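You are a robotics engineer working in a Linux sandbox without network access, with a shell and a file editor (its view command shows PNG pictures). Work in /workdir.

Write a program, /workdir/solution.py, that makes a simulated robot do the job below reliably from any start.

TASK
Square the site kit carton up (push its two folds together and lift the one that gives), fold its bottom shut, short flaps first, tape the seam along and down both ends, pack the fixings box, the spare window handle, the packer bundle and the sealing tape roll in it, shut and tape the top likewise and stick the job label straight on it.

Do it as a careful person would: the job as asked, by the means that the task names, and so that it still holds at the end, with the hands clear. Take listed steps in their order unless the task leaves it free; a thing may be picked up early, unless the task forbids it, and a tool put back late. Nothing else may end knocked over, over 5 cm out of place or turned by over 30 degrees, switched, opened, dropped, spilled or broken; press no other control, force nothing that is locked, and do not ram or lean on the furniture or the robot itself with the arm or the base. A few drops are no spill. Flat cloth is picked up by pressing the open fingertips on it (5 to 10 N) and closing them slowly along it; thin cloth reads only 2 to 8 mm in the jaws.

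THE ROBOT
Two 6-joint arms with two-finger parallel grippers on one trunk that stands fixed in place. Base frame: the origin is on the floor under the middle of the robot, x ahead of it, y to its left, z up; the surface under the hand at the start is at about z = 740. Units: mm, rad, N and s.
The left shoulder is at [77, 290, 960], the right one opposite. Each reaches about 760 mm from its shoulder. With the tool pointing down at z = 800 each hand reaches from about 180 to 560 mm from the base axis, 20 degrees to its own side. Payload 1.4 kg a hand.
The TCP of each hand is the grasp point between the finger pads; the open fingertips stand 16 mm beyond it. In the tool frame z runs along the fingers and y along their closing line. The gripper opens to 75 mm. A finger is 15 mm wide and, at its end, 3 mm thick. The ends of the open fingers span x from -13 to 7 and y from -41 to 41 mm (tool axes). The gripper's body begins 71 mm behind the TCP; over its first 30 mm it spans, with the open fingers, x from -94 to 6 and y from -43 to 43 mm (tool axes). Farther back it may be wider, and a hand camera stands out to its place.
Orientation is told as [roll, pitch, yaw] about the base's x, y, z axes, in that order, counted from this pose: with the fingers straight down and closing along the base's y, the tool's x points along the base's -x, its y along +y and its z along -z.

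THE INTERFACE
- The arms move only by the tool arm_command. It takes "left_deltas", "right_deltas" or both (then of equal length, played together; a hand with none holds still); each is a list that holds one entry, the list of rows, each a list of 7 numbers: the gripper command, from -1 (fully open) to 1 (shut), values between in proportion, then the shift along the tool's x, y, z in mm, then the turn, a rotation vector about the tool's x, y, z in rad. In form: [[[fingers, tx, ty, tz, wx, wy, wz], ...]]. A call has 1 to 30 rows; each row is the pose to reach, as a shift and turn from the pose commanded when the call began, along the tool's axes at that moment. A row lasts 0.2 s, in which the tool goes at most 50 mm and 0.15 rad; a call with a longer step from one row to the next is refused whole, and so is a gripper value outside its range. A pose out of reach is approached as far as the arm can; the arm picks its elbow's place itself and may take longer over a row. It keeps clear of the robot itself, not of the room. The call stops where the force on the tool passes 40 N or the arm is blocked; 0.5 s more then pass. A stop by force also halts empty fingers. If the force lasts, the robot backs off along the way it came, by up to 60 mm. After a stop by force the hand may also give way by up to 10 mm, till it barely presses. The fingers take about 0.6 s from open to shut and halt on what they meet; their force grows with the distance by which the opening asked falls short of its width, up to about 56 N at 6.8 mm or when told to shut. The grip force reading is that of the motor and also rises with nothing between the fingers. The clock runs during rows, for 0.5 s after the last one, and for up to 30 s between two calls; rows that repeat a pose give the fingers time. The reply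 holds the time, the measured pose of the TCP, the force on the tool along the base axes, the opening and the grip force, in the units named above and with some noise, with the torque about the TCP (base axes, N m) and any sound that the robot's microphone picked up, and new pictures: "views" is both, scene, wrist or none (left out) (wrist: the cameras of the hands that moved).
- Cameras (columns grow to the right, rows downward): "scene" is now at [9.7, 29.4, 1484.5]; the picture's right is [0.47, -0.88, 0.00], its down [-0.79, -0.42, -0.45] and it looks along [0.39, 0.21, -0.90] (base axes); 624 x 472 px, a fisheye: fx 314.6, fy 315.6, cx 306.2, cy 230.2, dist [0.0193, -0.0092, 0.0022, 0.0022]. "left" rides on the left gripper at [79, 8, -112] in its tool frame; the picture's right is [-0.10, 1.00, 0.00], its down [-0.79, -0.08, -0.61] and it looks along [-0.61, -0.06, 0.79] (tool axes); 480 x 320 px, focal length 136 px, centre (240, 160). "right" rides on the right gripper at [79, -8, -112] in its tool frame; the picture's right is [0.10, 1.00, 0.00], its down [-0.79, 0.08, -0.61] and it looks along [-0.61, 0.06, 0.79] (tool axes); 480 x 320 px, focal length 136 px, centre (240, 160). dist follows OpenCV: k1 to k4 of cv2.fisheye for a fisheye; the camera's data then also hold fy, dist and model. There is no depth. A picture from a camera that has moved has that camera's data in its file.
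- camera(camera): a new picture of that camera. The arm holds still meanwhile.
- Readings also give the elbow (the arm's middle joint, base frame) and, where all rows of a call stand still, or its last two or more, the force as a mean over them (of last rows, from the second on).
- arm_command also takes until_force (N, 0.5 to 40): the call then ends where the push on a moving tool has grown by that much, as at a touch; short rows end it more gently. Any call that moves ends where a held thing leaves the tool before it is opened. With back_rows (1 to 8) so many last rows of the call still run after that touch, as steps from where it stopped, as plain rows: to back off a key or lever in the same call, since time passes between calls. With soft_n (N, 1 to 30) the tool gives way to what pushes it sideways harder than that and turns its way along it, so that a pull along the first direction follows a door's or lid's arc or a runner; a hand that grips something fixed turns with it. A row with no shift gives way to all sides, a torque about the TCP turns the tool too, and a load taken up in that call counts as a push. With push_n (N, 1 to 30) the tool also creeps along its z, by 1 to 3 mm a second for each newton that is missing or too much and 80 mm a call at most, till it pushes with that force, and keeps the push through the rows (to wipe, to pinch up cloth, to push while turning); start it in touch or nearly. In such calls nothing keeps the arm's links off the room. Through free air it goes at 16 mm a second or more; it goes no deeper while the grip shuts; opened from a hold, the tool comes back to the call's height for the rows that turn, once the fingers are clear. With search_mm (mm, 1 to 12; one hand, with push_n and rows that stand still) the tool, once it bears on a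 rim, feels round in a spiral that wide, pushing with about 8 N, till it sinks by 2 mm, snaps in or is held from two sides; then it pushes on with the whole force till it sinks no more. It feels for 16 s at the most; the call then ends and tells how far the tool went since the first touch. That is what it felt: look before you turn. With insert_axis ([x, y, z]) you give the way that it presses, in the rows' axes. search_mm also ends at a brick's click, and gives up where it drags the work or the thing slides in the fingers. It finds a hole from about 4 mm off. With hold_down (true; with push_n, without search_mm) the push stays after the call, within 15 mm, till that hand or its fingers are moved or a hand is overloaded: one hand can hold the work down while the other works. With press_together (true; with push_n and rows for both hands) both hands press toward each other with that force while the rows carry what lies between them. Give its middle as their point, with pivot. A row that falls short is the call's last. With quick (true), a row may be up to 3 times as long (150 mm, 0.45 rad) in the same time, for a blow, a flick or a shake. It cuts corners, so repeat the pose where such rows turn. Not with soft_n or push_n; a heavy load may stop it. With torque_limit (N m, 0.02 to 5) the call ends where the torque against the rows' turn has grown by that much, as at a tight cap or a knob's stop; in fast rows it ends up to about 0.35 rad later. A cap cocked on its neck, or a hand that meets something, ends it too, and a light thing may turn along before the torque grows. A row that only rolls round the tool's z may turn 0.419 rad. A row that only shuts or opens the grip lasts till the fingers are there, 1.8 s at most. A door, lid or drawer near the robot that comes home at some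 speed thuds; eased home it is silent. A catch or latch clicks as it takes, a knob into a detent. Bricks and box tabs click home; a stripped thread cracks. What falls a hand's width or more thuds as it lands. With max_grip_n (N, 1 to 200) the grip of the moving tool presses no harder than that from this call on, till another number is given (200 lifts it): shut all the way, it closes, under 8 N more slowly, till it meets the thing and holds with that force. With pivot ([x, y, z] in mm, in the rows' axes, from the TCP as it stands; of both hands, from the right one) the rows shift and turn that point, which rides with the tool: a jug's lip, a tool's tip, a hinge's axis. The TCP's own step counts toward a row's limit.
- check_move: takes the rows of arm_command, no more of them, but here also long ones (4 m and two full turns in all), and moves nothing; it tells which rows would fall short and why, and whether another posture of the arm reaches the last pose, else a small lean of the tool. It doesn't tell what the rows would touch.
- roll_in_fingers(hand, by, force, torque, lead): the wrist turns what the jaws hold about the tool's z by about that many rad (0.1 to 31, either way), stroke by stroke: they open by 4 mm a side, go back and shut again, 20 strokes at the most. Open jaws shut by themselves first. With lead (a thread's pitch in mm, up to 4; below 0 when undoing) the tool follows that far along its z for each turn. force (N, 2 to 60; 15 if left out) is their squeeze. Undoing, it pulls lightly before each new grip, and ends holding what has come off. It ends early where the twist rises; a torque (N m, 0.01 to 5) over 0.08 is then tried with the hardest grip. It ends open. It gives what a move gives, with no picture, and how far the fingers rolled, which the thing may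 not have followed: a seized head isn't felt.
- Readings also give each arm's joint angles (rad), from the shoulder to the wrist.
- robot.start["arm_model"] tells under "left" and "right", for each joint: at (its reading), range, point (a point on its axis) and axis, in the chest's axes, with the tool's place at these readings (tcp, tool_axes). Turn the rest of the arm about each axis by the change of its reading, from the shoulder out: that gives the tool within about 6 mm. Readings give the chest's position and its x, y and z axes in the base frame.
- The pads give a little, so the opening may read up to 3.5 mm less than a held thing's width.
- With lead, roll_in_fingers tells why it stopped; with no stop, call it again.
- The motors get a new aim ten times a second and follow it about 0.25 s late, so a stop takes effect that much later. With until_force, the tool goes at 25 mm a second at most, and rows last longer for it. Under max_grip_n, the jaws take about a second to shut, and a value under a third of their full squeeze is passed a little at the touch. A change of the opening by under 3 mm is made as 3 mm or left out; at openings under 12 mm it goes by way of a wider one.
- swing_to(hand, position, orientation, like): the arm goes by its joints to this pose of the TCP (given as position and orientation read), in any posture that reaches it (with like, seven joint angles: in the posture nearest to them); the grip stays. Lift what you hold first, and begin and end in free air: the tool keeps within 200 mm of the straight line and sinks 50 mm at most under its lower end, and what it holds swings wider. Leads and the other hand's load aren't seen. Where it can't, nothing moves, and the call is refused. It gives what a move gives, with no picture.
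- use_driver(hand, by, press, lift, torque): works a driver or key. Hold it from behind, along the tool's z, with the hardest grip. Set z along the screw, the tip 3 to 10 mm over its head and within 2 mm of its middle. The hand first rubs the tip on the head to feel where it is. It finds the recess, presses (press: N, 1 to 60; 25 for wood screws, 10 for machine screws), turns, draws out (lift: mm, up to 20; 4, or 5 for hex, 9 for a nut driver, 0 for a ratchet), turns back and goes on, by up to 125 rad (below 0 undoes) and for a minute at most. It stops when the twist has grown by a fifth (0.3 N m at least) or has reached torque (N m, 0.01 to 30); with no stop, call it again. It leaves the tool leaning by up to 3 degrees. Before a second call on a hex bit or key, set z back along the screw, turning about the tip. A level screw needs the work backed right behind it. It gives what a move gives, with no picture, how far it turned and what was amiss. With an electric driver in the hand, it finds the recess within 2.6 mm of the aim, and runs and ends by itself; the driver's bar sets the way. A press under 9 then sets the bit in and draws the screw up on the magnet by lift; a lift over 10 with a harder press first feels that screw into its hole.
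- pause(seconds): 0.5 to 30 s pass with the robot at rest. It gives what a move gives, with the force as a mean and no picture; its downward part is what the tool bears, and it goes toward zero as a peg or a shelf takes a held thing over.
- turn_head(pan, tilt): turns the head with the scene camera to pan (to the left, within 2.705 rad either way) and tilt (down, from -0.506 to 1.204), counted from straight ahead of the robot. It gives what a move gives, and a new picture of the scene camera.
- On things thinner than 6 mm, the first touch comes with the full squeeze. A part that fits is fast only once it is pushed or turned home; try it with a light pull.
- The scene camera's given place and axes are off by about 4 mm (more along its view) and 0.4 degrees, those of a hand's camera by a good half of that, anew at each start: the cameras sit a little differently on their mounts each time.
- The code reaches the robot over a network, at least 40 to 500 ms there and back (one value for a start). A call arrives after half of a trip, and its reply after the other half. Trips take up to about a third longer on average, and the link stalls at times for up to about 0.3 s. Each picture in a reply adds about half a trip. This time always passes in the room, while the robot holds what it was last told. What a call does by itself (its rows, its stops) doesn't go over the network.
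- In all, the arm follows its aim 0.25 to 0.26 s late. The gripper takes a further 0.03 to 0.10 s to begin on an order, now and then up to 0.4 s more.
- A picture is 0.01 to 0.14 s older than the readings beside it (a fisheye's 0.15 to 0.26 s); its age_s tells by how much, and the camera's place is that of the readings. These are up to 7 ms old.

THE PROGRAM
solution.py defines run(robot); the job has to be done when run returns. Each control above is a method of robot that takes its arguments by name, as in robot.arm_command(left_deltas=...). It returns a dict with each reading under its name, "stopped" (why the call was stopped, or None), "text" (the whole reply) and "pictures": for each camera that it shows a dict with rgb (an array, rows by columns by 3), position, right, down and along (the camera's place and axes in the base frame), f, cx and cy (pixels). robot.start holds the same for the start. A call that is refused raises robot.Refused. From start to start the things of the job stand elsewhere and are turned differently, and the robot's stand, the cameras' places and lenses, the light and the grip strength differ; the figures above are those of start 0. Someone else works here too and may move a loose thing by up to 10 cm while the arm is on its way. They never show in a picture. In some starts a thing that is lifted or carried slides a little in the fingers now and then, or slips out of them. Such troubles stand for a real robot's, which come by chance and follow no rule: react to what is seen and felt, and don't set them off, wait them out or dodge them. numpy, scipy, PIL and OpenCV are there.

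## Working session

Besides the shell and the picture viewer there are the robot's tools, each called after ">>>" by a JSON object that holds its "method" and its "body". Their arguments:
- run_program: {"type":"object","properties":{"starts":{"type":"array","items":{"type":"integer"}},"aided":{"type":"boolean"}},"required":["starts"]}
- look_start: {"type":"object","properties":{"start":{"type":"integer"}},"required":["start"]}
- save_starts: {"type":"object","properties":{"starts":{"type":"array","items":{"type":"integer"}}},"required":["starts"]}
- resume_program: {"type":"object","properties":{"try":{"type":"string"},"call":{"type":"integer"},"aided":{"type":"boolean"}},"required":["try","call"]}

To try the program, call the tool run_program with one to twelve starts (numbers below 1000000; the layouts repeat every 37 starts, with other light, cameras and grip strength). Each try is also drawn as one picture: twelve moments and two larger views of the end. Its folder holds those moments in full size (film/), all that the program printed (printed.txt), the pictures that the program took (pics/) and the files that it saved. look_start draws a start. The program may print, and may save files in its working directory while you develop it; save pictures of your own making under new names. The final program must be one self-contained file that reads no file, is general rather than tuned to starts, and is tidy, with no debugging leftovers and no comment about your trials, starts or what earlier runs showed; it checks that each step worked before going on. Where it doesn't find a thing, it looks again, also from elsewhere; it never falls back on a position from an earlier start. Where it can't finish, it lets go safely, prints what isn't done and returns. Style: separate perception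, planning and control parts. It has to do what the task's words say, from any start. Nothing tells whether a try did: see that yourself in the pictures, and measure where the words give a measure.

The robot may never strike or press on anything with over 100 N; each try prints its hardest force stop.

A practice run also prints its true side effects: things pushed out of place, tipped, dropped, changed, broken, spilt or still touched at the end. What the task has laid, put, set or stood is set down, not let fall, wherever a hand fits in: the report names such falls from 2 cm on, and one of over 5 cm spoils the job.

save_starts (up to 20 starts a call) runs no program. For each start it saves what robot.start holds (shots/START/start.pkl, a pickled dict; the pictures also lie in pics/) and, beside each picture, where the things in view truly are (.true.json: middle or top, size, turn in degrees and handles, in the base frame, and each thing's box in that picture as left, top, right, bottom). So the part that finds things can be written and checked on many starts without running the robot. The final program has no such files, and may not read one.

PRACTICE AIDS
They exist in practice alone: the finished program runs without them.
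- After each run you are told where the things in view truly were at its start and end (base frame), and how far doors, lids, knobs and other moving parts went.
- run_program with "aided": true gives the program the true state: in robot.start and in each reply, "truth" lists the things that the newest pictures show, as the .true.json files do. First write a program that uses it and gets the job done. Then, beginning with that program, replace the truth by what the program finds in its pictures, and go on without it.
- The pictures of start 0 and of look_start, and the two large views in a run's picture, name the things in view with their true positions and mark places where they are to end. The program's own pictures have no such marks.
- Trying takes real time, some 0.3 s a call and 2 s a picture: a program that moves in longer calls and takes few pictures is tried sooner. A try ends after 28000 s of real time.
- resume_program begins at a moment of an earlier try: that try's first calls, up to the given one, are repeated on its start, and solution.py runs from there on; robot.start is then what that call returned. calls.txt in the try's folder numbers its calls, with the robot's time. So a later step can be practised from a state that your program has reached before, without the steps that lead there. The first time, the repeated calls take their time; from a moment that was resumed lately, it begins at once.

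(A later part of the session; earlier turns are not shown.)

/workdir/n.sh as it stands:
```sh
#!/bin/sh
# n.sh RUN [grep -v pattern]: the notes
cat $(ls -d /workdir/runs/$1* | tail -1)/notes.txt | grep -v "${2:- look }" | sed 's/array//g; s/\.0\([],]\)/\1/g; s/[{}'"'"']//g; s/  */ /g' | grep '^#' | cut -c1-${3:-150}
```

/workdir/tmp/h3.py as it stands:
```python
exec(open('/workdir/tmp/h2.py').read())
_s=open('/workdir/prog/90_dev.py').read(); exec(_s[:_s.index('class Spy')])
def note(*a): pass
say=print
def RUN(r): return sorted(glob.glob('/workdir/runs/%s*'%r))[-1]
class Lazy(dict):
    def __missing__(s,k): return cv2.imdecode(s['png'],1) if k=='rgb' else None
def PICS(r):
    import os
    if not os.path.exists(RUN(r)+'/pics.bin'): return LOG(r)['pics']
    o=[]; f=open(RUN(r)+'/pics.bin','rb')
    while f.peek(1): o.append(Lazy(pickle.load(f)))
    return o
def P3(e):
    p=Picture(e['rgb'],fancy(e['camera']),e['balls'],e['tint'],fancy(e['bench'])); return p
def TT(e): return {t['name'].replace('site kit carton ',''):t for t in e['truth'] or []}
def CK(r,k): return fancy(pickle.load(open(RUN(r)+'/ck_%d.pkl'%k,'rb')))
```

```bash
cd /workdir && grep -n "FlapHold(" prog/*.py | cut -c1-140; grep -n "def carton_on_its_way" -A12 prog/45_moves.py | cut -d- -f2-; grep -n "def fill" -A10 prog/10_geometry.py | cut -d- -f2-; grep -n "^LABEL_LENGTH\|FEEDER_HEIGHT =" prog/*.py; ./n.sh 083_start398 'follow\|look' | awk -F'[# ]' '$2>=170 && $2<=180' | cut -c1-90
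```

```text
prog/50_plan.py:158:    return choose((FlapHold(carton, spot, side, turn, slant) for side, slant in ways
prog/50_plan.py:425:                yield self.passage(tube, FlapHold(tube, ACROSS._replace(x=xs[0]), 1, 0, 0))
123:def carton_on_its_way(carton, hold, share):
    """The box that the carton fills at a share of the way, with either kind of hold."""
    if isinstance(hold, FlapHold):
        middle = tipped_by_the_flap(hold, share)[0]
        return Box(middle.p, middle.R, np.array([TO_END, TO_SIDE, TO_FLAP_EDGES]))
    box, (p, R) = carton.boxes()[0], pivot_on_its_way(hold, share)
    swung = Pose(p, R @ about_y(min(180 * share, 90) if hold.sweep else 0))
    return Box(*compose(swung, seen_from(hold.start, Pose(box.centre, box.axes))), box.half)


def beside(hand, hold, at_end=False):
    """A fingertip's width from the carton, before the hold or after it."""
    return clamping(hand, hold[at_end], hold.half + 28, hold.pitches[hand] + at_end * hold.sweep)
128:def fill(box, radius):
    """Balls (rows of x, y, z, radius) that fill a box."""
    radius = min(radius, max(box.half.min(), 8.0))
    ways = [np.linspace(-half, half, math.ceil(half / radius) + 1)
            for half in np.maximum(box.half - radius, 0)]
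    centres = box.centre + np.array(list(itertools.product(*ways))) @ box.axes.T
    return np.hstack([centres, np.full((len(centres), 1), radius)])


def gap_to_boxes(balls, boxes):
    """The least distance of balls from boxes; below 0 if they overlap."""
prog/30_things.py:12:FEEDER_HEIGHT = 75.0
prog/30_things.py:13:LABEL_LENGTH, LABEL_WIDTH = 114.0, 76.0
#174 find carton 0 [ 389.7 -147.3 -98.6] [86.] 1.00 0.87 128 0
#174 find carton 0 [ 381.9 -193.5 -106.1] [2.] 1.00 0.06 116 0
#179 confirm carton [-1.5 -7.3 2.1] [89.7] 0.79 54
```

```bash
cd /workdir && wc -l prog/*.py && grep -n "def \|^class " prog/50_plan.py
```

```text
    36 prog/00_head.py
   158 prog/10_geometry.py
   156 prog/20_arm.py
   168 prog/30_things.py
   433 prog/40_camera.py
   362 prog/45_moves.py
   600 prog/50_plan.py
   263 prog/60_control.py
   357 prog/65_skills.py
   487 prog/70_job.py
    64 prog/90_dev.py
    33 prog/95_exp.py
  3117 total
5:def boxes_of(things):
9:def bench_top(leeway=0.0):
13:def clearance(hand, q, on_tool, boxes, other_arm=None):
21:def route(hand, start, goal, on_tool, boxes, other_arm, margin=30.0):
23:    def room(q):
28:    def free(a, b):
36:    def drawn_back(q, up, back):
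64:def viewpoints(hand):
79:def merit(paths, boxes=(), on_tool=SHUT_HAND, room=25.0):
91:def choose(options, merits, enough=1.0):
107:def first_good(choices, enough):
111:def arms_apart(left, right):
116:def joined(*parts):
120:def carried(thing, grasp):
125:def squaring_paths(flat):
126:    def aim(hand, angle):
131:def hold_path(hand, hold):
136:def fit_hold(hold, boxes):
138:    def merits(hand):
152:def fit_flap_hold(carton, spot, boxes):
153:    def merits(hold):
162:def short_flap_paths(carton):
166:def long_flap_paths(carton):
171:def taping_paths(carton):
178:def slope_at_side(carton):
180:    def merits(slope):
187:def label_paths(pinch, feeder):
193:def laying_paths(pinch, carton):
209:def grip_paths(hand, frame, grasp, height):
214:def packing_merits(carton):
221:def finger_room(thing):
227:def alike(thing):
233:class Planner:
236:    def __init__(self, bench, things):
240:    def obstacles(self, *but):
243:    def around(self, *but):
246:    def grid(self, xs, ys, yaws, first):
250:    def standing_room(self, thing, room=30.0, inside=95.0):
261:    def free_to_slide(self, thing, spot):
266:    def transfer(self, thing, targets, options, walls=None, hands=tuple(SIDE)):
268:        def placing(target):
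291:    def parking(self, thing, spots, suits=lambda parked: True, count=60):
293:        def free(parked):
302:    def facing_left_arm(self, xs, ys, turn=0.0):
305:    def store(self, thing):
308:        def order(spot):
316:    def in_the_way(self, thing, margin=0.0):
320:    def askew(self, thing):
325:    def clearing(self):
327:        def away(thing):
330:        def ways():
345:    def into_carton(self, thing):
349:    def packing(self, kind):
360:    def to_hand(self, gun):
363:    def gun_nearer(self):
370:    def gun_to_hand(self):
373:        def suits(gun):
384:    def gun_home(self, home):
392:    def spot_for(self, thing, merits, spots):
395:        def robust(spot):
410:    def carton_spots(self, yaws, first):
414:    def squaring_spot(self, lying):
416:        def merits(there):
440:    def drag(self, thing, spot):
442:        def path(press):
445:        def pressing(places):
460:    def passage(self, carton, hold, since=0.0):
467:    def shift(self, carton, hold_for, landings, merits=lambda landed: ()):
469:        def all_merits(landed):
480:    def stand_up(self, lying):
482:        def landing(wanted, merits):
483:            def all_merits(landed):
494:    def by_flap(self, carton, landed):
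499:    def carry(self, carton, spot):
501:        def straight(start):
521:    def short_flap_merits(self, carton):
525:    def crease(self, carton, side):
526:        def merits(crease):
533:    def folding_spot(self, carton):
534:        def merits(there):
543:    def taping_spot(self, carton):
546:        def merits(carton):
554:    def packing_spot(self, carton):
555:        def merits(carton):
561:    def tipping_spot(self, carton, tipping):
562:        def merits(there):
568:    def tip_on_end(self, carton):
569:        def onward(on_end):
578:    def tip_upright(self, carton):
583:    def labelling(self, carton):
587:        def merits(pinch):
595:    def labelling_spot(self, carton):
596:        def merits(carton):
```

```bash
cd /workdir && cat tmp/sq2.py && sed -n 1,140p prog/45_moves.py
```

```text
exec(open('/workdir/tmp/h3.py').read())
def state(r,k=2):
    ck=CK(r,k); j=ck['job']; return Planner(j['bench'],dict(j['things']))
def show(P,c,xs,ys,yaws):
    boxes=P.obstacles('carton'); x0=max(355,int(P.front)+55)
    for yaw in yaws:
      for x in xs:
        o=''
        for y in ys:
            t=c.moved(Spot(x,y,yaw)); tube=Thing(LYING,Spot(*point(t.frame,-42,0,0)[:2],yaw),(90.,))
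            m=[merit(squaring_paths(t),boxes,room=15),P.standing_room(t._replace(angles=(125.,)),10),P.passage(tube,FlapHold(tube,ACROSS._replace(x=x0),1,0,0)),fit_flap_hold(tube,ASLANT,boxes).merit]
            m.append(P.drag(c,t.spot).merit)
            o+=' | %d '%y+' '.join('%4.1f'%np.clip(v,-9,9) for v in m)
        print(yaw,x,o)
if __name__=='__main__':
  for r,s in (('378',(378,-227,-69)),('401',(355,-74,-69)),('398',(384,-194,-102))):
    P=state('083_start'+r,1); c=P.things['carton'].moved(Spot(*s)); P.things['carton']=c
    print(r,'front %.0f'%P.front,np.round(P.things['label feeder'].spot),np.round(P.things['tape gun'].spot),'squaring/room/passage/hold/drag')
    show(P,c,(355,380),(-150,-190,-225,-260),(-70,-85,-100))
# --------------------------------------------------------------------------------------
# Planning: how the hands work on the things
# --------------------------------------------------------------------------------------

NO_FORCE = np.zeros(3)


class Aim(namedtuple("Aim", "pose force at", defaults=[NO_FORCE, None])):
    """A pose of the tool in which it pushes with a force at a point, by default at the TCP."""

    @property
    def point(self):
        return self.pose.p if self.at is None else self.at

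    def shifted(self, by):
        return Aim(Pose(self.pose.p + by, self.pose.R), self.force, self.point + by)


def touching(frame, place, along, closing, force=NO_FORCE, contact=FINGERTIP):
    """The aim that brings a point of the tool to a place; all but that point are in the frame."""
    R, at = frame.R @ tool_axes(along, closing), point(frame, *place)
    return Aim(Pose(at - R @ contact, R), frame.R @ force, at)


def both(aim, values):
    """A path for each hand, with one aim for each of the values."""
    return {hand: [aim(hand, value) for value in values] for hand in SIDE}


# Squaring up: the left fingertips stop the fold that stays, the right ones lift the other.

FLAT_FOLDS = {"left": -LENGTH / 2 * X, "right": (LENGTH / 2 + WIDTH) * X}


def at_fold(hand, frame, place, push=0.0, down=0.0):
    s = SIDE[hand]
    return touching(frame, place, leaning(35 if s > 0 else -12, 6), -X, (s * push, 0, -down))


def before_fold(hand, lying):
    angle = 0 if hand == "left" or is_flat(lying) else lying.angles[0]
    aim = opening_up(hand, lying.frame, FLAT_FOLDS[hand] - 22 * SIDE[hand] * X, angle)
    return Aim(raised(aim.pose, 0 if angle else 50))


def opening_up(hand, frame, start, angle, harder=0.0):
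    """The aim when the walls stand at an angle; start is where the fingertips met their fold.
    Against a harder push the left fingertips brace themselves on the bench."""
    def by_angle(*pairs):
        return np.interp(angle, pairs[::2], pairs[1::2])

    wall, normal = np.array([cos(angle), 0, sin(angle)]), np.array([-sin(angle), 0, cos(angle)])
    force = by_angle(0, 1, 55, 4) * normal - by_angle(0, 16, 10, 15, 30, 9, 60, 6, 105, 5, 145, 2) * wall
    if hand == "right":
        return touching(frame, start + WIDTH * (wall - X),
                        leaning(by_angle(30, -12, 100, 25), by_angle(30, 6, 100, 24)), -X,
                        force - harder * unit(LENGTH * X + WIDTH * wall),
                        FINGERTIP + by_angle(20, 0, 70, 20) * np.array([0, 0.42, -1]))
    return touching(frame, start + max(angle - 100, 0) * np.array([-4, 0, 2.5]),
                    leaning(by_angle(40, 35, 90, 50), 7), -X,
                    (harder / 3 - force[0], 0, -4 - harder) if angle <= 100 else NO_FORCE)


# Moving the open carton, which a squeeze would skew: the left hand pinches a long bottom flap,
# turned in the flap's plane. A lying carton is tipped over its far edge, which stays on the bench
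# but for the middle of the way. A hand that can't come level with the flap starts at a slant.

FlapHold = namedtuple("FlapHold", "carton spot side turn slant")
TIPPED = (0, 0.25, 0.75, 1), (90, 60, 22, 0)  # degrees still to go, at some shares of the way


def tipped_by_the_flap(hold, share):
    """At a share of the way: the frame in the carton's middle, its level axes, and the degrees to go."""
    start, lying = hold.carton.spot, hold.carton.kind is LYING
    if lying:
        start = Spot(*point(hold.carton.frame, WIDTH * cos(hold.carton.angles[0]), TO_FLAP_EDGES + TO_SIDE, 0)[:2],
                     start.yaw)
    to_go = np.interp(share, *TIPPED) * lying
    nearer, across = (between(start, hold.spot, np.interp(share, during, (0, 1)))
                      for during in ((0.3, 0.6), (0.36, 0.69)))
    level = pose_of(across._replace(x=nearer.x), TABLE + np.interp(share, (0.25, 0.35, 0.65, 0.75), (0, 25, 25, 0)))
    middle = point(level, *about_x(to_go) @ (0, TO_SIDE, TO_FLAP_EDGES) - TO_SIDE * Y)
    return Pose(middle, level.R @ about_x(to_go)), level.R, to_go


def by_the_flap(hold, share, back=0.0, weight=0.0):
    """The aim at a share of the way from where the carton lies or stands to standing at the spot."""
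    middle, level, to_go = tipped_by_the_flap(hold, share)
    slanted = level @ about_x(min(to_go, 90 - hold.slant))
    pinched = point(middle, 0, hold.side * (WIDTH + CARD) / 2, HEIGHT / 2 + FLAP - 20)
    return Aim(Pose(pinched + back * slanted @ UP, slanted @ tool_axes(leaning(hold.turn, 0), Y)),
               weight * UP, middle.p)


# Turning over and carrying: the carton hangs between the two shut grippers' tips and swings
# about them. A pivot is a frame between the tips, with its y axis towards the left hand.

Hold = namedtuple("Hold", "start end half lift sweep pitches", defaults=[0.0, None])
CARTON_WEIGHT, SQUEEZE = 2.0, 8.5
SWEEP = 60.0  # how far the tools pitch along with a carton that swings


def clamping(hand, pivot, half, pitch, squeeze=0.0, bear=0.0):
    s = SIDE[hand]
    return touching(pivot, s * half * Y, (cos(pitch), -0.85 * s, -sin(pitch)), Y, (0, -s * squeeze, bear))


def pivot_on_its_way(hold, share):
    top = hold.end.p[2] + hold.lift
    pivot = blend(hold.start, hold.end, np.interp(share, (0.1 if hold.sweep else 0.14, 0.75), (0, 1)))
    pivot.p[2] = np.interp(share, (0, 0.5 if hold.sweep else 0.15, 0.75, 1),
                           (hold.start.p[2], top, top, hold.end.p[2]))
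    return pivot


def swinging(hand, hold, share, squeeze=0.0):
    """The aim at a share of the way from lifting the carton to setting it down."""
    pitch = hold.pitches[hand] + np.interp(share, (0.1, 0.7), (0, hold.sweep))
    return clamping(hand, pivot_on_its_way(hold, share), hold.half, pitch, squeeze,
                    np.interp(share, (0, 0.1, 0.9, 1), (0, 1, 1, -1)) * CARTON_WEIGHT / 2 * (squeeze > 0))


def carton_on_its_way(carton, hold, share):
    """The box that the carton fills at a share of the way, with either kind of hold."""
    if isinstance(hold, FlapHold):
        middle = tipped_by_the_flap(hold, share)[0]
        return Box(middle.p, middle.R, np.array([TO_END, TO_SIDE, TO_FLAP_EDGES]))
    box, (p, R) = carton.boxes()[0], pivot_on_its_way(hold, share)
    swung = Pose(p, R @ about_y(min(180 * share, 90) if hold.sweep else 0))
    return Box(*compose(swung, seen_from(hold.start, Pose(box.centre, box.axes))), box.half)


def beside(hand, hold, at_end=False):
    """A fingertip's width from the carton, before the hold or after it."""
    return clamping(hand, hold[at_end], hold.half + 28, hold.pitches[hand] + at_end * hold.sweep)


def pivot_in(thing, place, turn=0.0):
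    return compose(thing.frame, Pose(np.array(place, float), about_z(turn)))
```

```bash
cd /workdir && sed -n 76,162p prog/50_plan.py && echo ...... && sed -n 233,265p prog/50_plan.py && echo ...... && sed -n 388,600p prog/50_plan.py
```

```text
SHUT_HAND = hand_balls(0.0)


def merit(paths, boxes=(), on_tool=SHUT_HAND, room=25.0):
    """1 or more if the hands can follow their paths with ease, 0 or less if they can't."""
    postures, ease = [], math.inf
    for hand, path in paths.items():
        for aim in path:
            postures.append((hand, inverse(hand, aim.pose)))
            ease = min(ease, joint_margin(postures[-1][1]) / 0.15)
            if ease <= 0:
                return ease
    return min(ease, *(clearance(hand, q, on_tool, boxes) / room for hand, q in postures))


def choose(options, merits, enough=1.0):
    """The first option whose merits are all enough, else the one whose worst merit is best."""
    best = Choice(0.0, None)
    for option in options:
        worst = math.inf
        for value in merits(option):
            worst = min(worst, value)
            if worst <= best.merit:
                break
        if worst > best.merit:
            best = Choice(worst, option)
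        if best.merit >= enough:
            break
    return best


def first_good(choices, enough):
    return choose(choices, lambda choice: [choice.merit], enough).option or Choice(0.0, None)


def arms_apart(left, right):
    return min(gap_between_balls(*(arm_balls(hand, inverse(hand, aim.pose), SHUT_HAND)
                                   for hand, aim in zip(SIDE, aims))) for aims in zip(left, right))


def joined(*parts):
    return {hand: [aim for paths in parts for aim in paths.get(hand, ())] for hand in SIDE}


def carried(thing, grasp):
    """The balls of a thing as they ride on a tool that holds it."""
    return carried_by(seen_from(grasp, BASE), thing.moved(Spot(0, 0, 0)).balls() - (0, 0, TABLE, 0))


def squaring_paths(flat):
    def aim(hand, angle):
        return opening_up(hand, flat.frame, FLAT_FOLDS[hand] - 15 * SIDE[hand] * X * (angle == 0), angle)
    return both(aim, (0, 30, 60, 100, 120, 143))


def hold_path(hand, hold):
    return ([swinging(hand, hold, share) for share in (0.7, 0, 0.5, 1, 0.3)]
            + [beside(hand, hold), beside(hand, hold, True)])


def fit_hold(hold, boxes):
    """The hold with the pitch that suits each hand best."""
    def merits(hand):
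        return lambda pitch: [merit({hand: hold_path(hand, hold._replace(pitches={hand: pitch}))},
                                    boxes, room=15)]

    pitches = {}
    for hand in SIDE:
        tried = (45, 30, 60, 15, 75) if hold.sweep else (65, 50, 80, 35, 95, 20, 110)
        pitches[hand] = choose(tried, merits(hand))
        if pitches[hand].option is None:
            return Choice(0.0, None)
    return Choice(min(choice.merit for choice in pitches.values()),
                  hold._replace(pitches={hand: choice.option for hand, choice in pitches.items()}))


def fit_flap_hold(carton, spot, boxes):
    def merits(hold):
        aims = [by_the_flap(hold, share) for share in (0, 1, 0.35, 0.65, 0.15, 0.5, 0.85)]
        yield 2 * merit({"left": aims + [by_the_flap(hold, 0, 55), by_the_flap(hold, 1, 60)]}, boxes)

    ways = [(1, slant) for slant in (0, 8, 16, 24, 30)] if carton.kind is LYING else [(1, 0), (-1, 0)]
    return choose((FlapHold(carton, spot, side, turn, slant) for side, slant in ways
                   for turn in (30, 15, 42, 0, 52)), merits)


def short_flap_paths(carton):
......
class Planner:
    """Chooses places, holds and grasps among the things as they were last seen."""

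    def __init__(self, bench, things):
        self.bench, self.things = bench, things
        self.front, self.left = bench.spot.x - BENCH_DEPTH / 2, bench.spot.y + BENCH_WIDTH / 2

    def obstacles(self, *but):
        return boxes_of(thing for name, thing in self.things.items() if name not in but)

    def around(self, *but):
        return self.obstacles(*but) + bench_top(8)

    def grid(self, xs, ys, yaws, first):
        spots = [Spot(*spot) for spot in itertools.product(xs, ys, yaws)]
        return sorted(spots, key=lambda spot: apart(spot, first) + 2 * abs(spot.yaw - first.yaw))

    def standing_room(self, thing, room=30.0, inside=95.0):
        """Merit of a place: well within the bench's edge and clear of the other things."""
        own = thing.boxes()
        gaps = [gap_on_bench(a, b) for a in own for b in self.obstacles(thing.kind.name)
                if apart(a.centre, b.centre) < math.hypot(*a.half[:2]) + math.hypot(*b.half[:2]) + 2 * room]
        if thing.kind in CONTENTS:
            footing = 1 - overhang(self.bench, np.vstack([corners(box) for box in own])).max() / 10
        else:
            footing = ramp(-overhang(self.bench, np.mean([box.centre for box in own], axis=0)), 40, inside)
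        return min(footing, min(gaps, default=2 * room) / room)

    def free_to_slide(self, thing, spot):
        way = [thing.moved(between(thing.spot, spot, share)) for share in np.linspace(0, 1, 5)]
        start, *later = (self.standing_room(step, 10) for step in way)
        return min(later) >= min(start, 0.5) - 0.1

......
        spots = [Spot(*(pose_of(home).p - short * heading(out))[:2], home.yaw + 0.6 * short * turn)
                 for short in (0, 10, 20)]
        return self.transfer(gun, [pose_of(spot) for spot in spots], grasps(GUN, True), hands=("right",))

    def spot_for(self, thing, merits, spots):
        """Where the thing is now if that will do, else the first of the spots that suits well,
        even if the thing lands a little off it."""
        def robust(spot):
            yield from merits(thing.moved(spot))
            for off in ((7, 7, 3), (7, -7, -3), (-7, 0, 0)):
                yield from (value / 0.6 for value in merits(thing.moved(Spot(*np.add(spot, off)))))

        here = choose([thing], merits).merit
        if here >= 0.6:
            return thing.spot
        best = choose(spots, robust)
        if best.merit < 0.3:
            best = choose(spots, lambda spot: merits(thing.moved(spot)))
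        if here > 0 and (best.merit < 1.6 * here or near(best.option, thing.spot, 14, 5)):
            return thing.spot
        return best.option_or("no place suits the " + thing.kind.name)

    def carton_spots(self, yaws, first):
        xs = range(max(345, int(self.front) + 60), 520, 15)[:8]
        return self.grid(xs, range(-160, 161, 20), yaws, first)

    def squaring_spot(self, lying):
        """Where the carton can be squared, if it isn't yet, and then stood up, or a stop on the way there."""
        def merits(there):
            if not is_square(there):
                ends = np.array([point(there.frame, *FLAT_FOLDS[hand] - 25 * SIDE[hand] * X) for hand in SIDE])
                yield -overhang(self.bench, ends).max() / 10
                yield merit(squaring_paths(there), boxes, room=15)
                yield self.standing_room(there._replace(angles=(125.0,)), 10)
            tube = there._replace(angles=(90.0,))
            if is_flat(there):
                tube = tube.moved(Spot(*point(there.frame, -SQUARING_SLIDE, 0, 0)[:2], there.spot.yaw))
                yield self.passage(tube, FlapHold(tube, ACROSS._replace(x=xs[0]), 1, 0, 0))
            yield fit_flap_hold(tube, ASLANT, boxes).merit * (1 + 2 * is_square(there))
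            if there is not lying:
                yield self.drag(lying, there.spot).merit

        boxes = self.obstacles("carton")
        xs = [x for x in (355, 365, *range(380, 520, 20)) if x >= self.front + 55][:6]
        yaws = [lying.spot.yaw + wrap(yaw - lying.spot.yaw) for yaw in (-70, -80, -90, -100, -110)]
        spots = self.grid(xs, range(-225, 1, 25), yaws, lying.spot)
        if not is_flat(lying) and choose([lying], merits).option:
            return lying.spot  # dragging would skew it
        with contextlib.suppress(Trouble):
            return self.spot_for(lying, merits, spots)
        return choose(spots, lambda stop: [self.drag(lying, stop).merit]).option_or("no place suits the carton")

    def drag(self, thing, spot):
        """Which hands press where, and how pitched, to slide a thing to a spot."""
        def path(press):
            return [pressing_on(press, way[k], up) for k, up in ((0, 40), (0, 0), (2, 0), (4, 0), (4, 40))]

        def pressing(places):
            found = [choose((Press(hand, place, pitch, roll * SIDE[hand]) for pitch in (10, 22, 34, 45, 55, 62)
                             for roll in (1, -1)), lambda press: [merit({hand: path(press)}, boxes, room=12)])
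                     for hand, place in places.items()]
            worst = min(choice.merit for choice in found)
            if worst > 0 and len(found) == 2:
                worst = min(worst, (arms_apart(*(path(choice.option) for choice in found)) - 25) / 10)
            return Choice(worst, Drag([choice.option for choice in found], thing, spot))

        boxes = self.obstacles(thing.kind.name)
        way = [between(thing.spot, spot, share) for share in np.linspace(0, 1, 5)]
        if not self.free_to_slide(thing, spot):
            return Choice(0.0, None)
        return first_good(map(pressing, press_places(thing, spot)), 1.0)

    def passage(self, carton, hold, since=0.0):
        """Merit of the room that the carton has on its way, or of what it gains if it starts with little."""
        first, *later = (carton_on_its_way(carton, hold, share) for share in np.linspace(since, 0.8, 11))
        balls = np.vstack([self.things[kind.name].balls() for kind in (FEEDER, GUN, *CONTENTS)
                           if kind.name in self.things])
        return (gap_to_boxes(balls, later) - min(gap_to_boxes(balls, [first]) - 14, 0)) / 20

    def shift(self, carton, hold_for, landings, merits=lambda landed: ()):
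        """The best of some ways for the carton to land, with the hold that takes it there."""
        def all_merits(landed):
            yield self.standing_room(landed)
            yield self.passage(carton, hold_for(carton, landed.spot))
            yield fit_hold(hold_for(carton, landed.spot), boxes).merit
            yield from merits(landed)

        boxes = self.around("carton")
        best = choose(landings, all_merits)
        return best._replace(option=best.option and Shift(
            fit_hold(hold_for(carton, best.option.spot), boxes).option, best.option))

    def stand_up(self, lying):
        """Stands the carton where its first flaps can be folded, or else on the way there."""
        def landing(wanted, merits):
            def all_merits(landed):
                yield from merits(landed)
                yield self.by_flap(lying, landed).merit

            spots = self.carton_spots((wanted.yaw, wanted.yaw + 10), wanted)[:120]
            return choose((Thing(UPSIDE_DOWN, spot, OPEN) for spot in spots), all_merits)

        ways = (ACROSS, self.short_flap_merits), (ASLANT, lambda landed: [self.standing_room(landed)])
        best = first_good(itertools.starmap(landing, ways), 0.8)
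        return self.by_flap(lying, best.option_or("no place is found to stand the carton"))

    def by_flap(self, carton, landed):
        ease, hold = fit_flap_hold(carton, landed.spot, self.obstacles("carton"))
        room = self.passage(carton, hold, 0.4 * (carton.kind is LYING)) if hold else 0.0
        return Choice(min(ease, room), Shift(hold, landed)) if room > 0 else Choice(0.0, None)

    def carry(self, carton, spot):
        """The first of one or two shifts that take the standing carton to a spot."""
        def straight(start):
            return self.shift(start, carrying, [start.moved(spot)])

        if carton.kind is UPSIDE_DOWN and max(carton.angles[2:]) < 15:
            best = self.by_flap(carton, carton.moved(spot))
            if best.merit >= 0.5:
                return best
        best = straight(carton)
        if best.merit < 0.5 and carton.kind is UPSIDE_DOWN and min(carton.angles) > 75:
            best = max(best, self.shift(carton, functools.partial(carrying, lift=FEEDER_HEIGHT + 40),
                                        [carton.moved(spot)]), key=lambda choice: choice.merit)
        halfway = between(carton.spot, spot, 0.5)
        by_ends = carton.spot.yaw < -50 and carton.kind is not ON_END
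        if best.merit < 0.5:
            stops = self.carton_spots((-38, -46, -54) if by_ends else (halfway.yaw, -3), halfway)[:160]
            best = max(best, self.shift(carton, functools.partial(carrying, by_ends=by_ends),
                                        map(carton.moved, stops), lambda stop: [straight(stop).merit]),
                       key=lambda choice: choice.merit)
        return best

    def short_flap_merits(self, carton):
        yield self.standing_room(carton, inside=68.0)
        yield merit(short_flap_paths(carton), self.around("carton"))

    def crease(self, carton, side):
        def merits(crease):
            ways = (0, 55), (0, 0), (CREASED, 0), (CREASE_REST, 55)
            yield merit({crease.hand: [creasing(crease, carton, *way) for way in ways]}, self.around("carton"))

        hands = ("right", "left")[::side]
        return choose((Crease(hand, side, turn) for turn in (20, 35, 50) for hand in hands), merits)

    def folding_spot(self, carton):
        def merits(there):
            yield from self.short_flap_merits(there)
            if there is not carton and carton.kind is UPSIDE_DOWN:
                yield self.by_flap(carton, there).merit

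        if carton.kind is UPRIGHT:
            return self.spot_for(carton, merits, self.carton_spots((-14, -19, -24), ALONG))
        return self.spot_for(carton, merits, self.carton_spots((-80, -90, -98), ACROSS))

    def taping_spot(self, carton):
        gun = np.vstack([carried(Thing(GUN, carton.spot), TAPING_GRASP), hand_balls(GRIPS[GUN].width)])

        def merits(carton):
            yield self.standing_room(carton, inside=80.0)
            yield merit(long_flap_paths(carton), self.around("carton"))
            yield from (self.crease(carton, side).merit for side in uncreased(carton))
            yield merit(taping_paths(carton), self.around("carton", GUN.name), gun, 18)

        return self.spot_for(carton, merits, self.carton_spots((-14, -19, -24, -30), ALONG))

    def packing_spot(self, carton):
        def merits(carton):
            yield self.standing_room(carton, 40, 62.0)
            yield from packing_merits(carton)

        return self.spot_for(carton, merits, self.carton_spots((-20,), carton.spot))

    def tipping_spot(self, carton, tipping):
        def merits(there):
            yield self.standing_room(there)
            yield fit_hold(tipping(there, there.spot), self.around("carton")).merit

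        return self.spot_for(carton, merits, self.carton_spots((-12, 0), carton.spot))

    def tip_on_end(self, carton):
        def onward(on_end):
            yield fit_hold(tipping_upright(on_end, on_end.spot), self.around("carton")).merit

        spot = self.tipping_spot(carton, tipping_on_end)
        if spot != carton.spot:
            return self.carry(carton, spot)
        spots = self.carton_spots((-12, 0), Spot(420, carton.spot.y / 2, -12))[:90]
        return self.shift(carton, tipping_on_end, (Thing(ON_END, spot) for spot in spots), onward)

    def tip_upright(self, carton):
        spots = self.carton_spots((-20, -10, 0), Spot(400, carton.spot.y, -20))[:90]
        best = self.shift(carton, tipping_upright, (Thing(UPRIGHT, spot, OPEN) for spot in spots))
        return best if best.merit > 0.25 else self.carry(carton, self.tipping_spot(carton, tipping_upright))

    def labelling(self, carton):
        feeder, fixed = self.things[FEEDER.name], self.around("carton")
        around = boxes_of([carton, self.things[LEAFLET.name]]) + bench_top(8)

        def merits(pinch):
            yield merit(laying_paths(pinch, carton), fixed, room=15)
            yield merit(label_paths(pinch, feeder), around, hand_balls(30), 15)

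        return choose((Pinch(hand, turn, roll, place)
                       for turn in (0, -15, 15, -30, 30, -45, 45, -60, 60) for hand in SIDE
                       for roll in (1, -1) for place in LABEL_PLACES), merits)

    def labelling_spot(self, carton):
        def merits(carton):
            yield self.standing_room(carton, 15)
            yield self.labelling(carton).merit

        return self.spot_for(carton, merits, self.carton_spots((-25, 0), carton.spot)[::3])
```

```bash
cd /workdir && grep -n "def \|^class " prog/70_job.py && sed -n '/def square/,/def fold_short/p' prog/70_job.py | head -150
```

```text
8:class Workshop:
11:    def __init__(self, robot):
25:    def plan(self):
28:    def others(self, *names):
31:    def boxes(self, *names):
34:    def seek(self, expected, picture, anywhere=False):
37:        def tries():
55:    def survey(self):
68:    def calibrate(self):
80:    def look(self, name="carton"):
104:    def find_again(self, thing, picture):
115:    def confirm(self, thing, hand=None):
133:    def track(self, carton, leeway=0.0):
142:    def approach(self, aims, opening=0.0):
147:    def take(self, hand, thing, grasp):
154:    def pick(self, hand, thing, grasp):
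160:    def put(self, hand, target):
168:    def move_thing(self, way):
185:    def shift(self, choice):
200:    def bring(self, spot_for):
210:    def withdraw(self):
233:class Job(Workshop):
236:    def __init__(self, robot):
240:    def prepare(self):
244:    def make_room(self):
252:    def square(self):
267:    def turn_bottom_up(self):
275:    def turn_upright(self):
283:    def fold_short_flaps(self):
292:    def crease(self, carton, side):
293:        def start():
303:    def fold_long_flaps(self):
318:    def lay_gun_to_hand(self):
326:    def taped(self):
332:    def tape(self):
338:    def run_the_gun_over(self):
362:    def pack(self, kind):
383:    def put_gun_back(self):
391:    def take_label(self):
404:    def lay_label(self):
420:    def label_on(self, carton):
427:    def press_label_on(self):
439:    def steps(self):
455:    def attempt(self, step, patience=4):
470:    def leave(self):
477:def run(robot):
    def square(self):
        for _ in range(7):
            lying = self.look()
            spot = self.plan.squaring_spot(lying) if lying.kind is LYING else lying.spot
            if spot != lying.spot:
                self.move_thing(self.plan.drag(lying, spot).option_or("the carton can't be dragged"))
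            elif is_square(lying):
                return lying
            else:
                self.approach({hand: before_fold(hand, lying) for hand in SIDE})
                self.confirm(lying)
                self.things["carton"], self.maybe = lying._replace(angles=(90.0,)), [lying]
                self.skills.open_up(lying)
        raise Trouble("the carton does not stay square")

    def turn_bottom_up(self):
        for _ in range(4):
            carton = self.square()
            if carton.kind is UPSIDE_DOWN:
                return
            self.shift(self.plan.stand_up(carton))
        raise Trouble("the carton does not stand up")

    def turn_upright(self):
        for _ in range(7):
            carton = self.look()
            if carton.kind is UPRIGHT:
                return
            self.shift(self.plan.tip_upright(carton) if carton.kind is ON_END else self.plan.tip_on_end(carton))
        raise Trouble("the carton does not turn over")

    def fold_short_flaps(self):
```

```bash
cd /workdir && grep -n "def is_square" -A4 prog/*.py; grep -n "def is_flat" -A3 prog/*.py; grep -n "^ACROSS\|^ASLANT\|^ALONG\|SQUARING_SLIDE" prog/*.py; cat tmp/pl.py | head -90; sed -n '/def move_thing/,/def withdraw/p' prog/70_job.py
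```

```text
prog/30_things.py:131:def is_square(carton):
prog/30_things.py-132-    return carton.kind is not LYING or carton.angles[0] > 86
prog/30_things.py-133-
prog/30_things.py-134-
prog/30_things.py-135-def uncreased(carton):
prog/30_things.py:127:def is_flat(thing):
prog/30_things.py-128-    return thing.kind is LYING and thing.angles[0] < 12
prog/30_things.py-129-
prog/30_things.py-130-
prog/50_plan.py:203:ACROSS, ASLANT = Spot(410, -20, -90), Spot(400, -20, -60)  # for the first flaps, and on the way there
prog/50_plan.py:204:ALONG = Spot(435, -40, -19)  # for the other flaps and for the tape
prog/50_plan.py:205:SQUARING_SLIDE = 42.0  # how far the left fold gives way while the right one is lifted
prog/50_plan.py:424:                tube = tube.moved(Spot(*point(there.frame, -SQUARING_SLIDE, 0, 0)[:2], there.spot.yaw))
exec(open('/workdir/tmp/h4.py').read())
def f(s): return '%3.0f,%4.0f,%3.0f'%tuple(s)
import os; SHORT=os.environ.get('SHORT')
LAST=[1]; _sf=Planner.spot_for
def sf(self,thing,merits,spots):
    r=_sf(self,thing,merits,spots); LAST[0]=min(merits(thing if r==thing.spot else thing.moved(r))); return r
Planner.spot_for=sf
def go(n):
    L=LAY[n]; T=dict(L['things']); P=Planner(L['bench'],T); o='%2d fr%3.0f F %s'%(n,P.front,f(T['carton'].spot)); t0=time.process_time(); tm=[]; ims=[]
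    def tk():
        nonlocal t0; t=time.process_time(); tm.append(t-t0); t0=t
    def carry(c,pick):
        nonlocal o
        for k in range(3):
            s=pick(c)
            if s==c.spot:
                if LAST[0]<0.6: o+=' !!%.1f'%LAST[0]
                return c
            m,sh=P.carry(c,s); o+=' >%s%s(%.1f)'%('F' if sh and isinstance(sh.hold,FlapHold) else 'H' if sh and sh.hold.lift>50 else '',f(sh.landed.spot) if sh else f(s),m)
            if not sh: raise Trouble('carry')
            c=sh.landed
        raise Trouble('loop')
    try:
        def do(tr):
            nonlocal o
            if isinstance(tr,Drag): o+=' DRAG'+tr.presses[0].hand[0]; T[tr.thing.kind.name]=tr.thing.moved(tr.spot); return
            k=tr.thing.kind; o+=' %s%s'%(k.name[0],'R' if tr.hand=='right' and k is not GUN else '')+'(%.0f/%.0f)'%(math.degrees(math.acos(-tr.grasp.R[2,2])),abs(math.degrees(math.asin(tr.grasp.R[2,1]))))
            if tr.target.p[2]>TABLE+1: del T[k.name]
            else: T[k.name]=Thing(k,Spot(*tr.target.p[:2],bearing(tr.target.R[:,0])))
        for k in range(10):
            tr=P.clearing()
            if not tr: break
            do(tr)
        o+=''.join(' LEFT '+k.name for k in CONTENTS if P.in_the_way(T[k.name])); tk(); ims.append(top(T.values(),L['bench'],str(n),6.0))
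        if SHORT=='2': return o,ims
        c=T['carton']
        for j in range(4):
            s=P.squaring_spot(c)
            if s==c.spot: break
            d=P.drag(c,s); o+=' drag %s(%.1f)'%(f(s),d.merit); c=c.moved(s)
        tk(); o+=' !!%.1f'%LAST[0] if LAST[0]<0.6 else ''
        m,sh=P.stand_up(Thing(LYING,Spot(*point(pose_of(s),-45,0,0)[:2],s.yaw),(90.,))); tk(); c=sh.landed; o+=' up %s(%.1f %d/%d)'%(f(c.spot),m,sh.hold.turn,sh.hold.slant)
        c=carry(c,P.folding_spot); o+=' T'
        c=carry(c._replace(angles=(85,85,0,0)),P.taping_spot); tk(); T['carton']=c; home=T[GUN.name].spot
        if SHORT: return o+' t '+' '.join('%.0f'%x for x in tm),ims
        m,tr=P.gun_to_hand(); do(tr); o+='%s(%.1f)'%(f(T[GUN.name].spot),m); tk()
        o+=' E'; c=carry(c._replace(angles=SHUT),lambda c:P.tipping_spot(c,tipping_on_end)); m,sh=P.tip_on_end(c); c=sh.landed; o+=' end %s(%.1f)'%(f(c.spot),m)
        m,sh=P.tip_upright(c); c=sh.landed; o+=' upr %s(%.1f)'%(f(c.spot),m); tk()
        o+=' P'; c=carry(c,P.packing_spot); tk(); T['carton']=c
        for k in CONTENTS:
            for j in range(3):
                if k.name in T: o+=' %.1f'%P.into_carton(T[k.name]).merit; do(P.packing(k))
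        tk(); o+=' S'; c=carry(c,P.folding_spot); o+=' T'; c=carry(c._replace(angles=(85,85,0,0)),P.taping_spot); tk()
        T['carton']=c; m,tr=P.gun_home(home); do(tr); o+=' L'; c=carry(c._replace(angles=SHUT),P.labelling_spot); m,p=P.labelling(c); o+=' %s %d(%.1f)'%(p.hand[0],p.turn,m); tk()
    except Exception as e: o+=' FAIL %r'%e
    return o+' t '+' '.join('%.0f'%x for x in tm),ims
if __name__=='__main__':
    from multiprocessing import Pool
    with Pool(2) as p:
        I=[]
        for o,i in p.imap(go,[int(a) for a in sys.argv[1:]] or range(37)): print(o,flush=True); I+=i
        save(I,5)
    def move_thing(self, way):
        """Carries out a drag or a transfer."""
        name = way.thing.kind.name
        if isinstance(way, Drag):
            self.approach({press.hand: pressing_on(press, way.thing.spot, 40) for press in way.presses})
            self.confirm(way.thing)
            self.things[name] = way.thing.moved(way.spot)
            self.maybe = [way.thing] if name == "carton" else []
            self.skills.drag(way)
        elif is_slid(way.thing.kind, way.grasp):
            gun = self.take(way.hand, way.thing, way.grasp)
            self.things[name] = gun.moved(spot_of(way.target))
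            self.skills.slide(way.hand, gun, way.grasp, spot_of(way.target))
        else:
            self.pick(way.hand, way.thing, way.grasp)
            self.put(way.hand, way.target)

    def shift(self, choice):
        hold, landed = choice.option_or("no hold is found for the carton")
        note('shift',choice.merit,np.array(landed.spot),hold[-2:])
        carton = self.things["carton"]
        if isinstance(hold, FlapHold):
            self.approach({"left": by_the_flap(hold, 0, 55)}, 44.0)
        else:
            self.approach({hand: beside(hand, hold) for hand in SIDE})
        self.confirm(carton)
        self.things["carton"], self.maybe = landed, [carton]
        if isinstance(hold, FlapHold):
            self.skills.move_by_the_flap(hold)
        else:
            self.skills.shift(hold)

    def bring(self, spot_for):
        """Carries the standing carton until it is where a planner's method wants it."""
        for _ in range(5):
            carton = self.look()
            spot = spot_for(self.plan, carton)
            if spot == carton.spot:
                return carton
            self.shift(self.plan.carry(carton, spot))
        raise Trouble("the carton does not get to its place")

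    def withdraw(self):
```

```bash
cd /workdir && ./n.sh 083_start398 "" 170 | awk -F'[# ]' '$2>=66 && $2<=190' | head -60
```

```text
#68 find carton 0 [ 473.9 -202.6 -127.3] [2.] 1.00 1.00 140 0
#68 find window handle 130 [564. 132.9 25.9] [] 0.89923173 0.96 55 0
#71 confirm window handle left [-0.8 -4.8 -0.6] 0.80 91
#79 grip window handle 15.70 [-0.8 1.6 -5.5]
#88 set 15.70 [-9. -1.6 -0.5]
#92 find carton 0 [ 473.9 -202.5 -127.3] [2.] 1.00 1.00 140 0
#96 confirm packer bundle left [ 1.6 -1.5 -0.1] 0.82 65
#103 grip packer bundle 28.30 [-0. 0.2 -0.7]
#110 set 28.30 [ 1.4 -0.8 2.7]
#114 find carton 0 [ 474.1 -202.5 -127.3] [2.] 1.00 1.00 140 0
#117 confirm sealing tape roll left [-0.1 -1.5 0. ] 1.00 51
#125 grip sealing tape roll 53.20 [-0. 0.3 -1.9]
#134 set 53.20 [-2.3 0.9 -0.2]
#138 find carton 0 [ 473.9 -202.5 -127.3] [2.] 1.00 1.00 141 0
#138 == 1 make room cpu 4.58 clock 292.20
#139 find carton 0 [ 473.9 -202.6 -127.3] [2.] 1.00 1.00 141 0
#145 confirm carton [-1. -0.5 0.1] [2.] 1.00 78
#146 follow left: [1, -4, 11], right: [2, -0, 5]
#147 follow left: [-4, 1, 4], right: [-3, 1, 4]
#148 follow left: [20, 1, 6], right: [10, 1, 5]
#149 follow left: [4, -2, 6], right: [9, 0, 5]
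#150 follow left: [-1, -3, 6], right: [2, -1, 5]
#151 follow left: [3, -1, 6], right: [5, 1, 5]
#152 follow left: [-2, 6, -13], right: [-4, 2, -6]
#157 find carton 0 [ 383.7 -194. -102.5] [2.] 1.00 0.99 112 0
#157 find carton 0 [ 469.6 -211. -127.4] [2.] 1.00 0.06 136 0
#161 confirm carton [ 0.2 0.2 -0. ] [2.] 0.99 112
#162 follow left: [-5, 11, -0], right: [-2, -3, 1]
#163 follow left: [-2, 4, 2], right: [-2, -8, -1]
#163 folds left: ([-103.4, -3.2, 3.7]), right: ([258.5, -0.6, 2.5])
#164 follow left: [-2, -4, 2], right: [2, 3, 1]
#165 follow left: [3, 11, -2], right: [8, -38, 8]
#165 span 359.94
#166 follow left: [3, 13, -3], right: [9, -1, 6]
#166 span 311.63
#166 span 311.63
#167 follow left: [3, 13, -2], right: [-1, 12, -7]
#169 follow left: [-5, 1, -11], right: [-10, -11, 2]
#171 follow right: [-1, 3, -7]
#174 find carton 0 [ 389.7 -147.3 -98.6] [86.] 1.00 0.87 128 0
#174 find carton 0 [ 381.9 -193.5 -106.1] [2.] 1.00 0.06 116 0
#179 confirm carton [-1.5 -7.3 2.1] [89.7] 0.79 54
#180 follow left: [0, -2, 7], right: [-1, 1, 4]
#181 follow left: [-3, 2, 1], right: [-7, -1, -3]
#182 follow left: [-11, 12, -20], right: [-14, 3, -10]
#183 follow left: [-2, 1, -24], right: [3, -1, -9]
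#184 follow left: [-0, -0, -24], right: [3, -0, -9]
#185 follow left: [-10, 11, -30], right: [-9, 0, -12]
#186 follow left: [-1, 1, -14], right: [-2, 1, -7]
```

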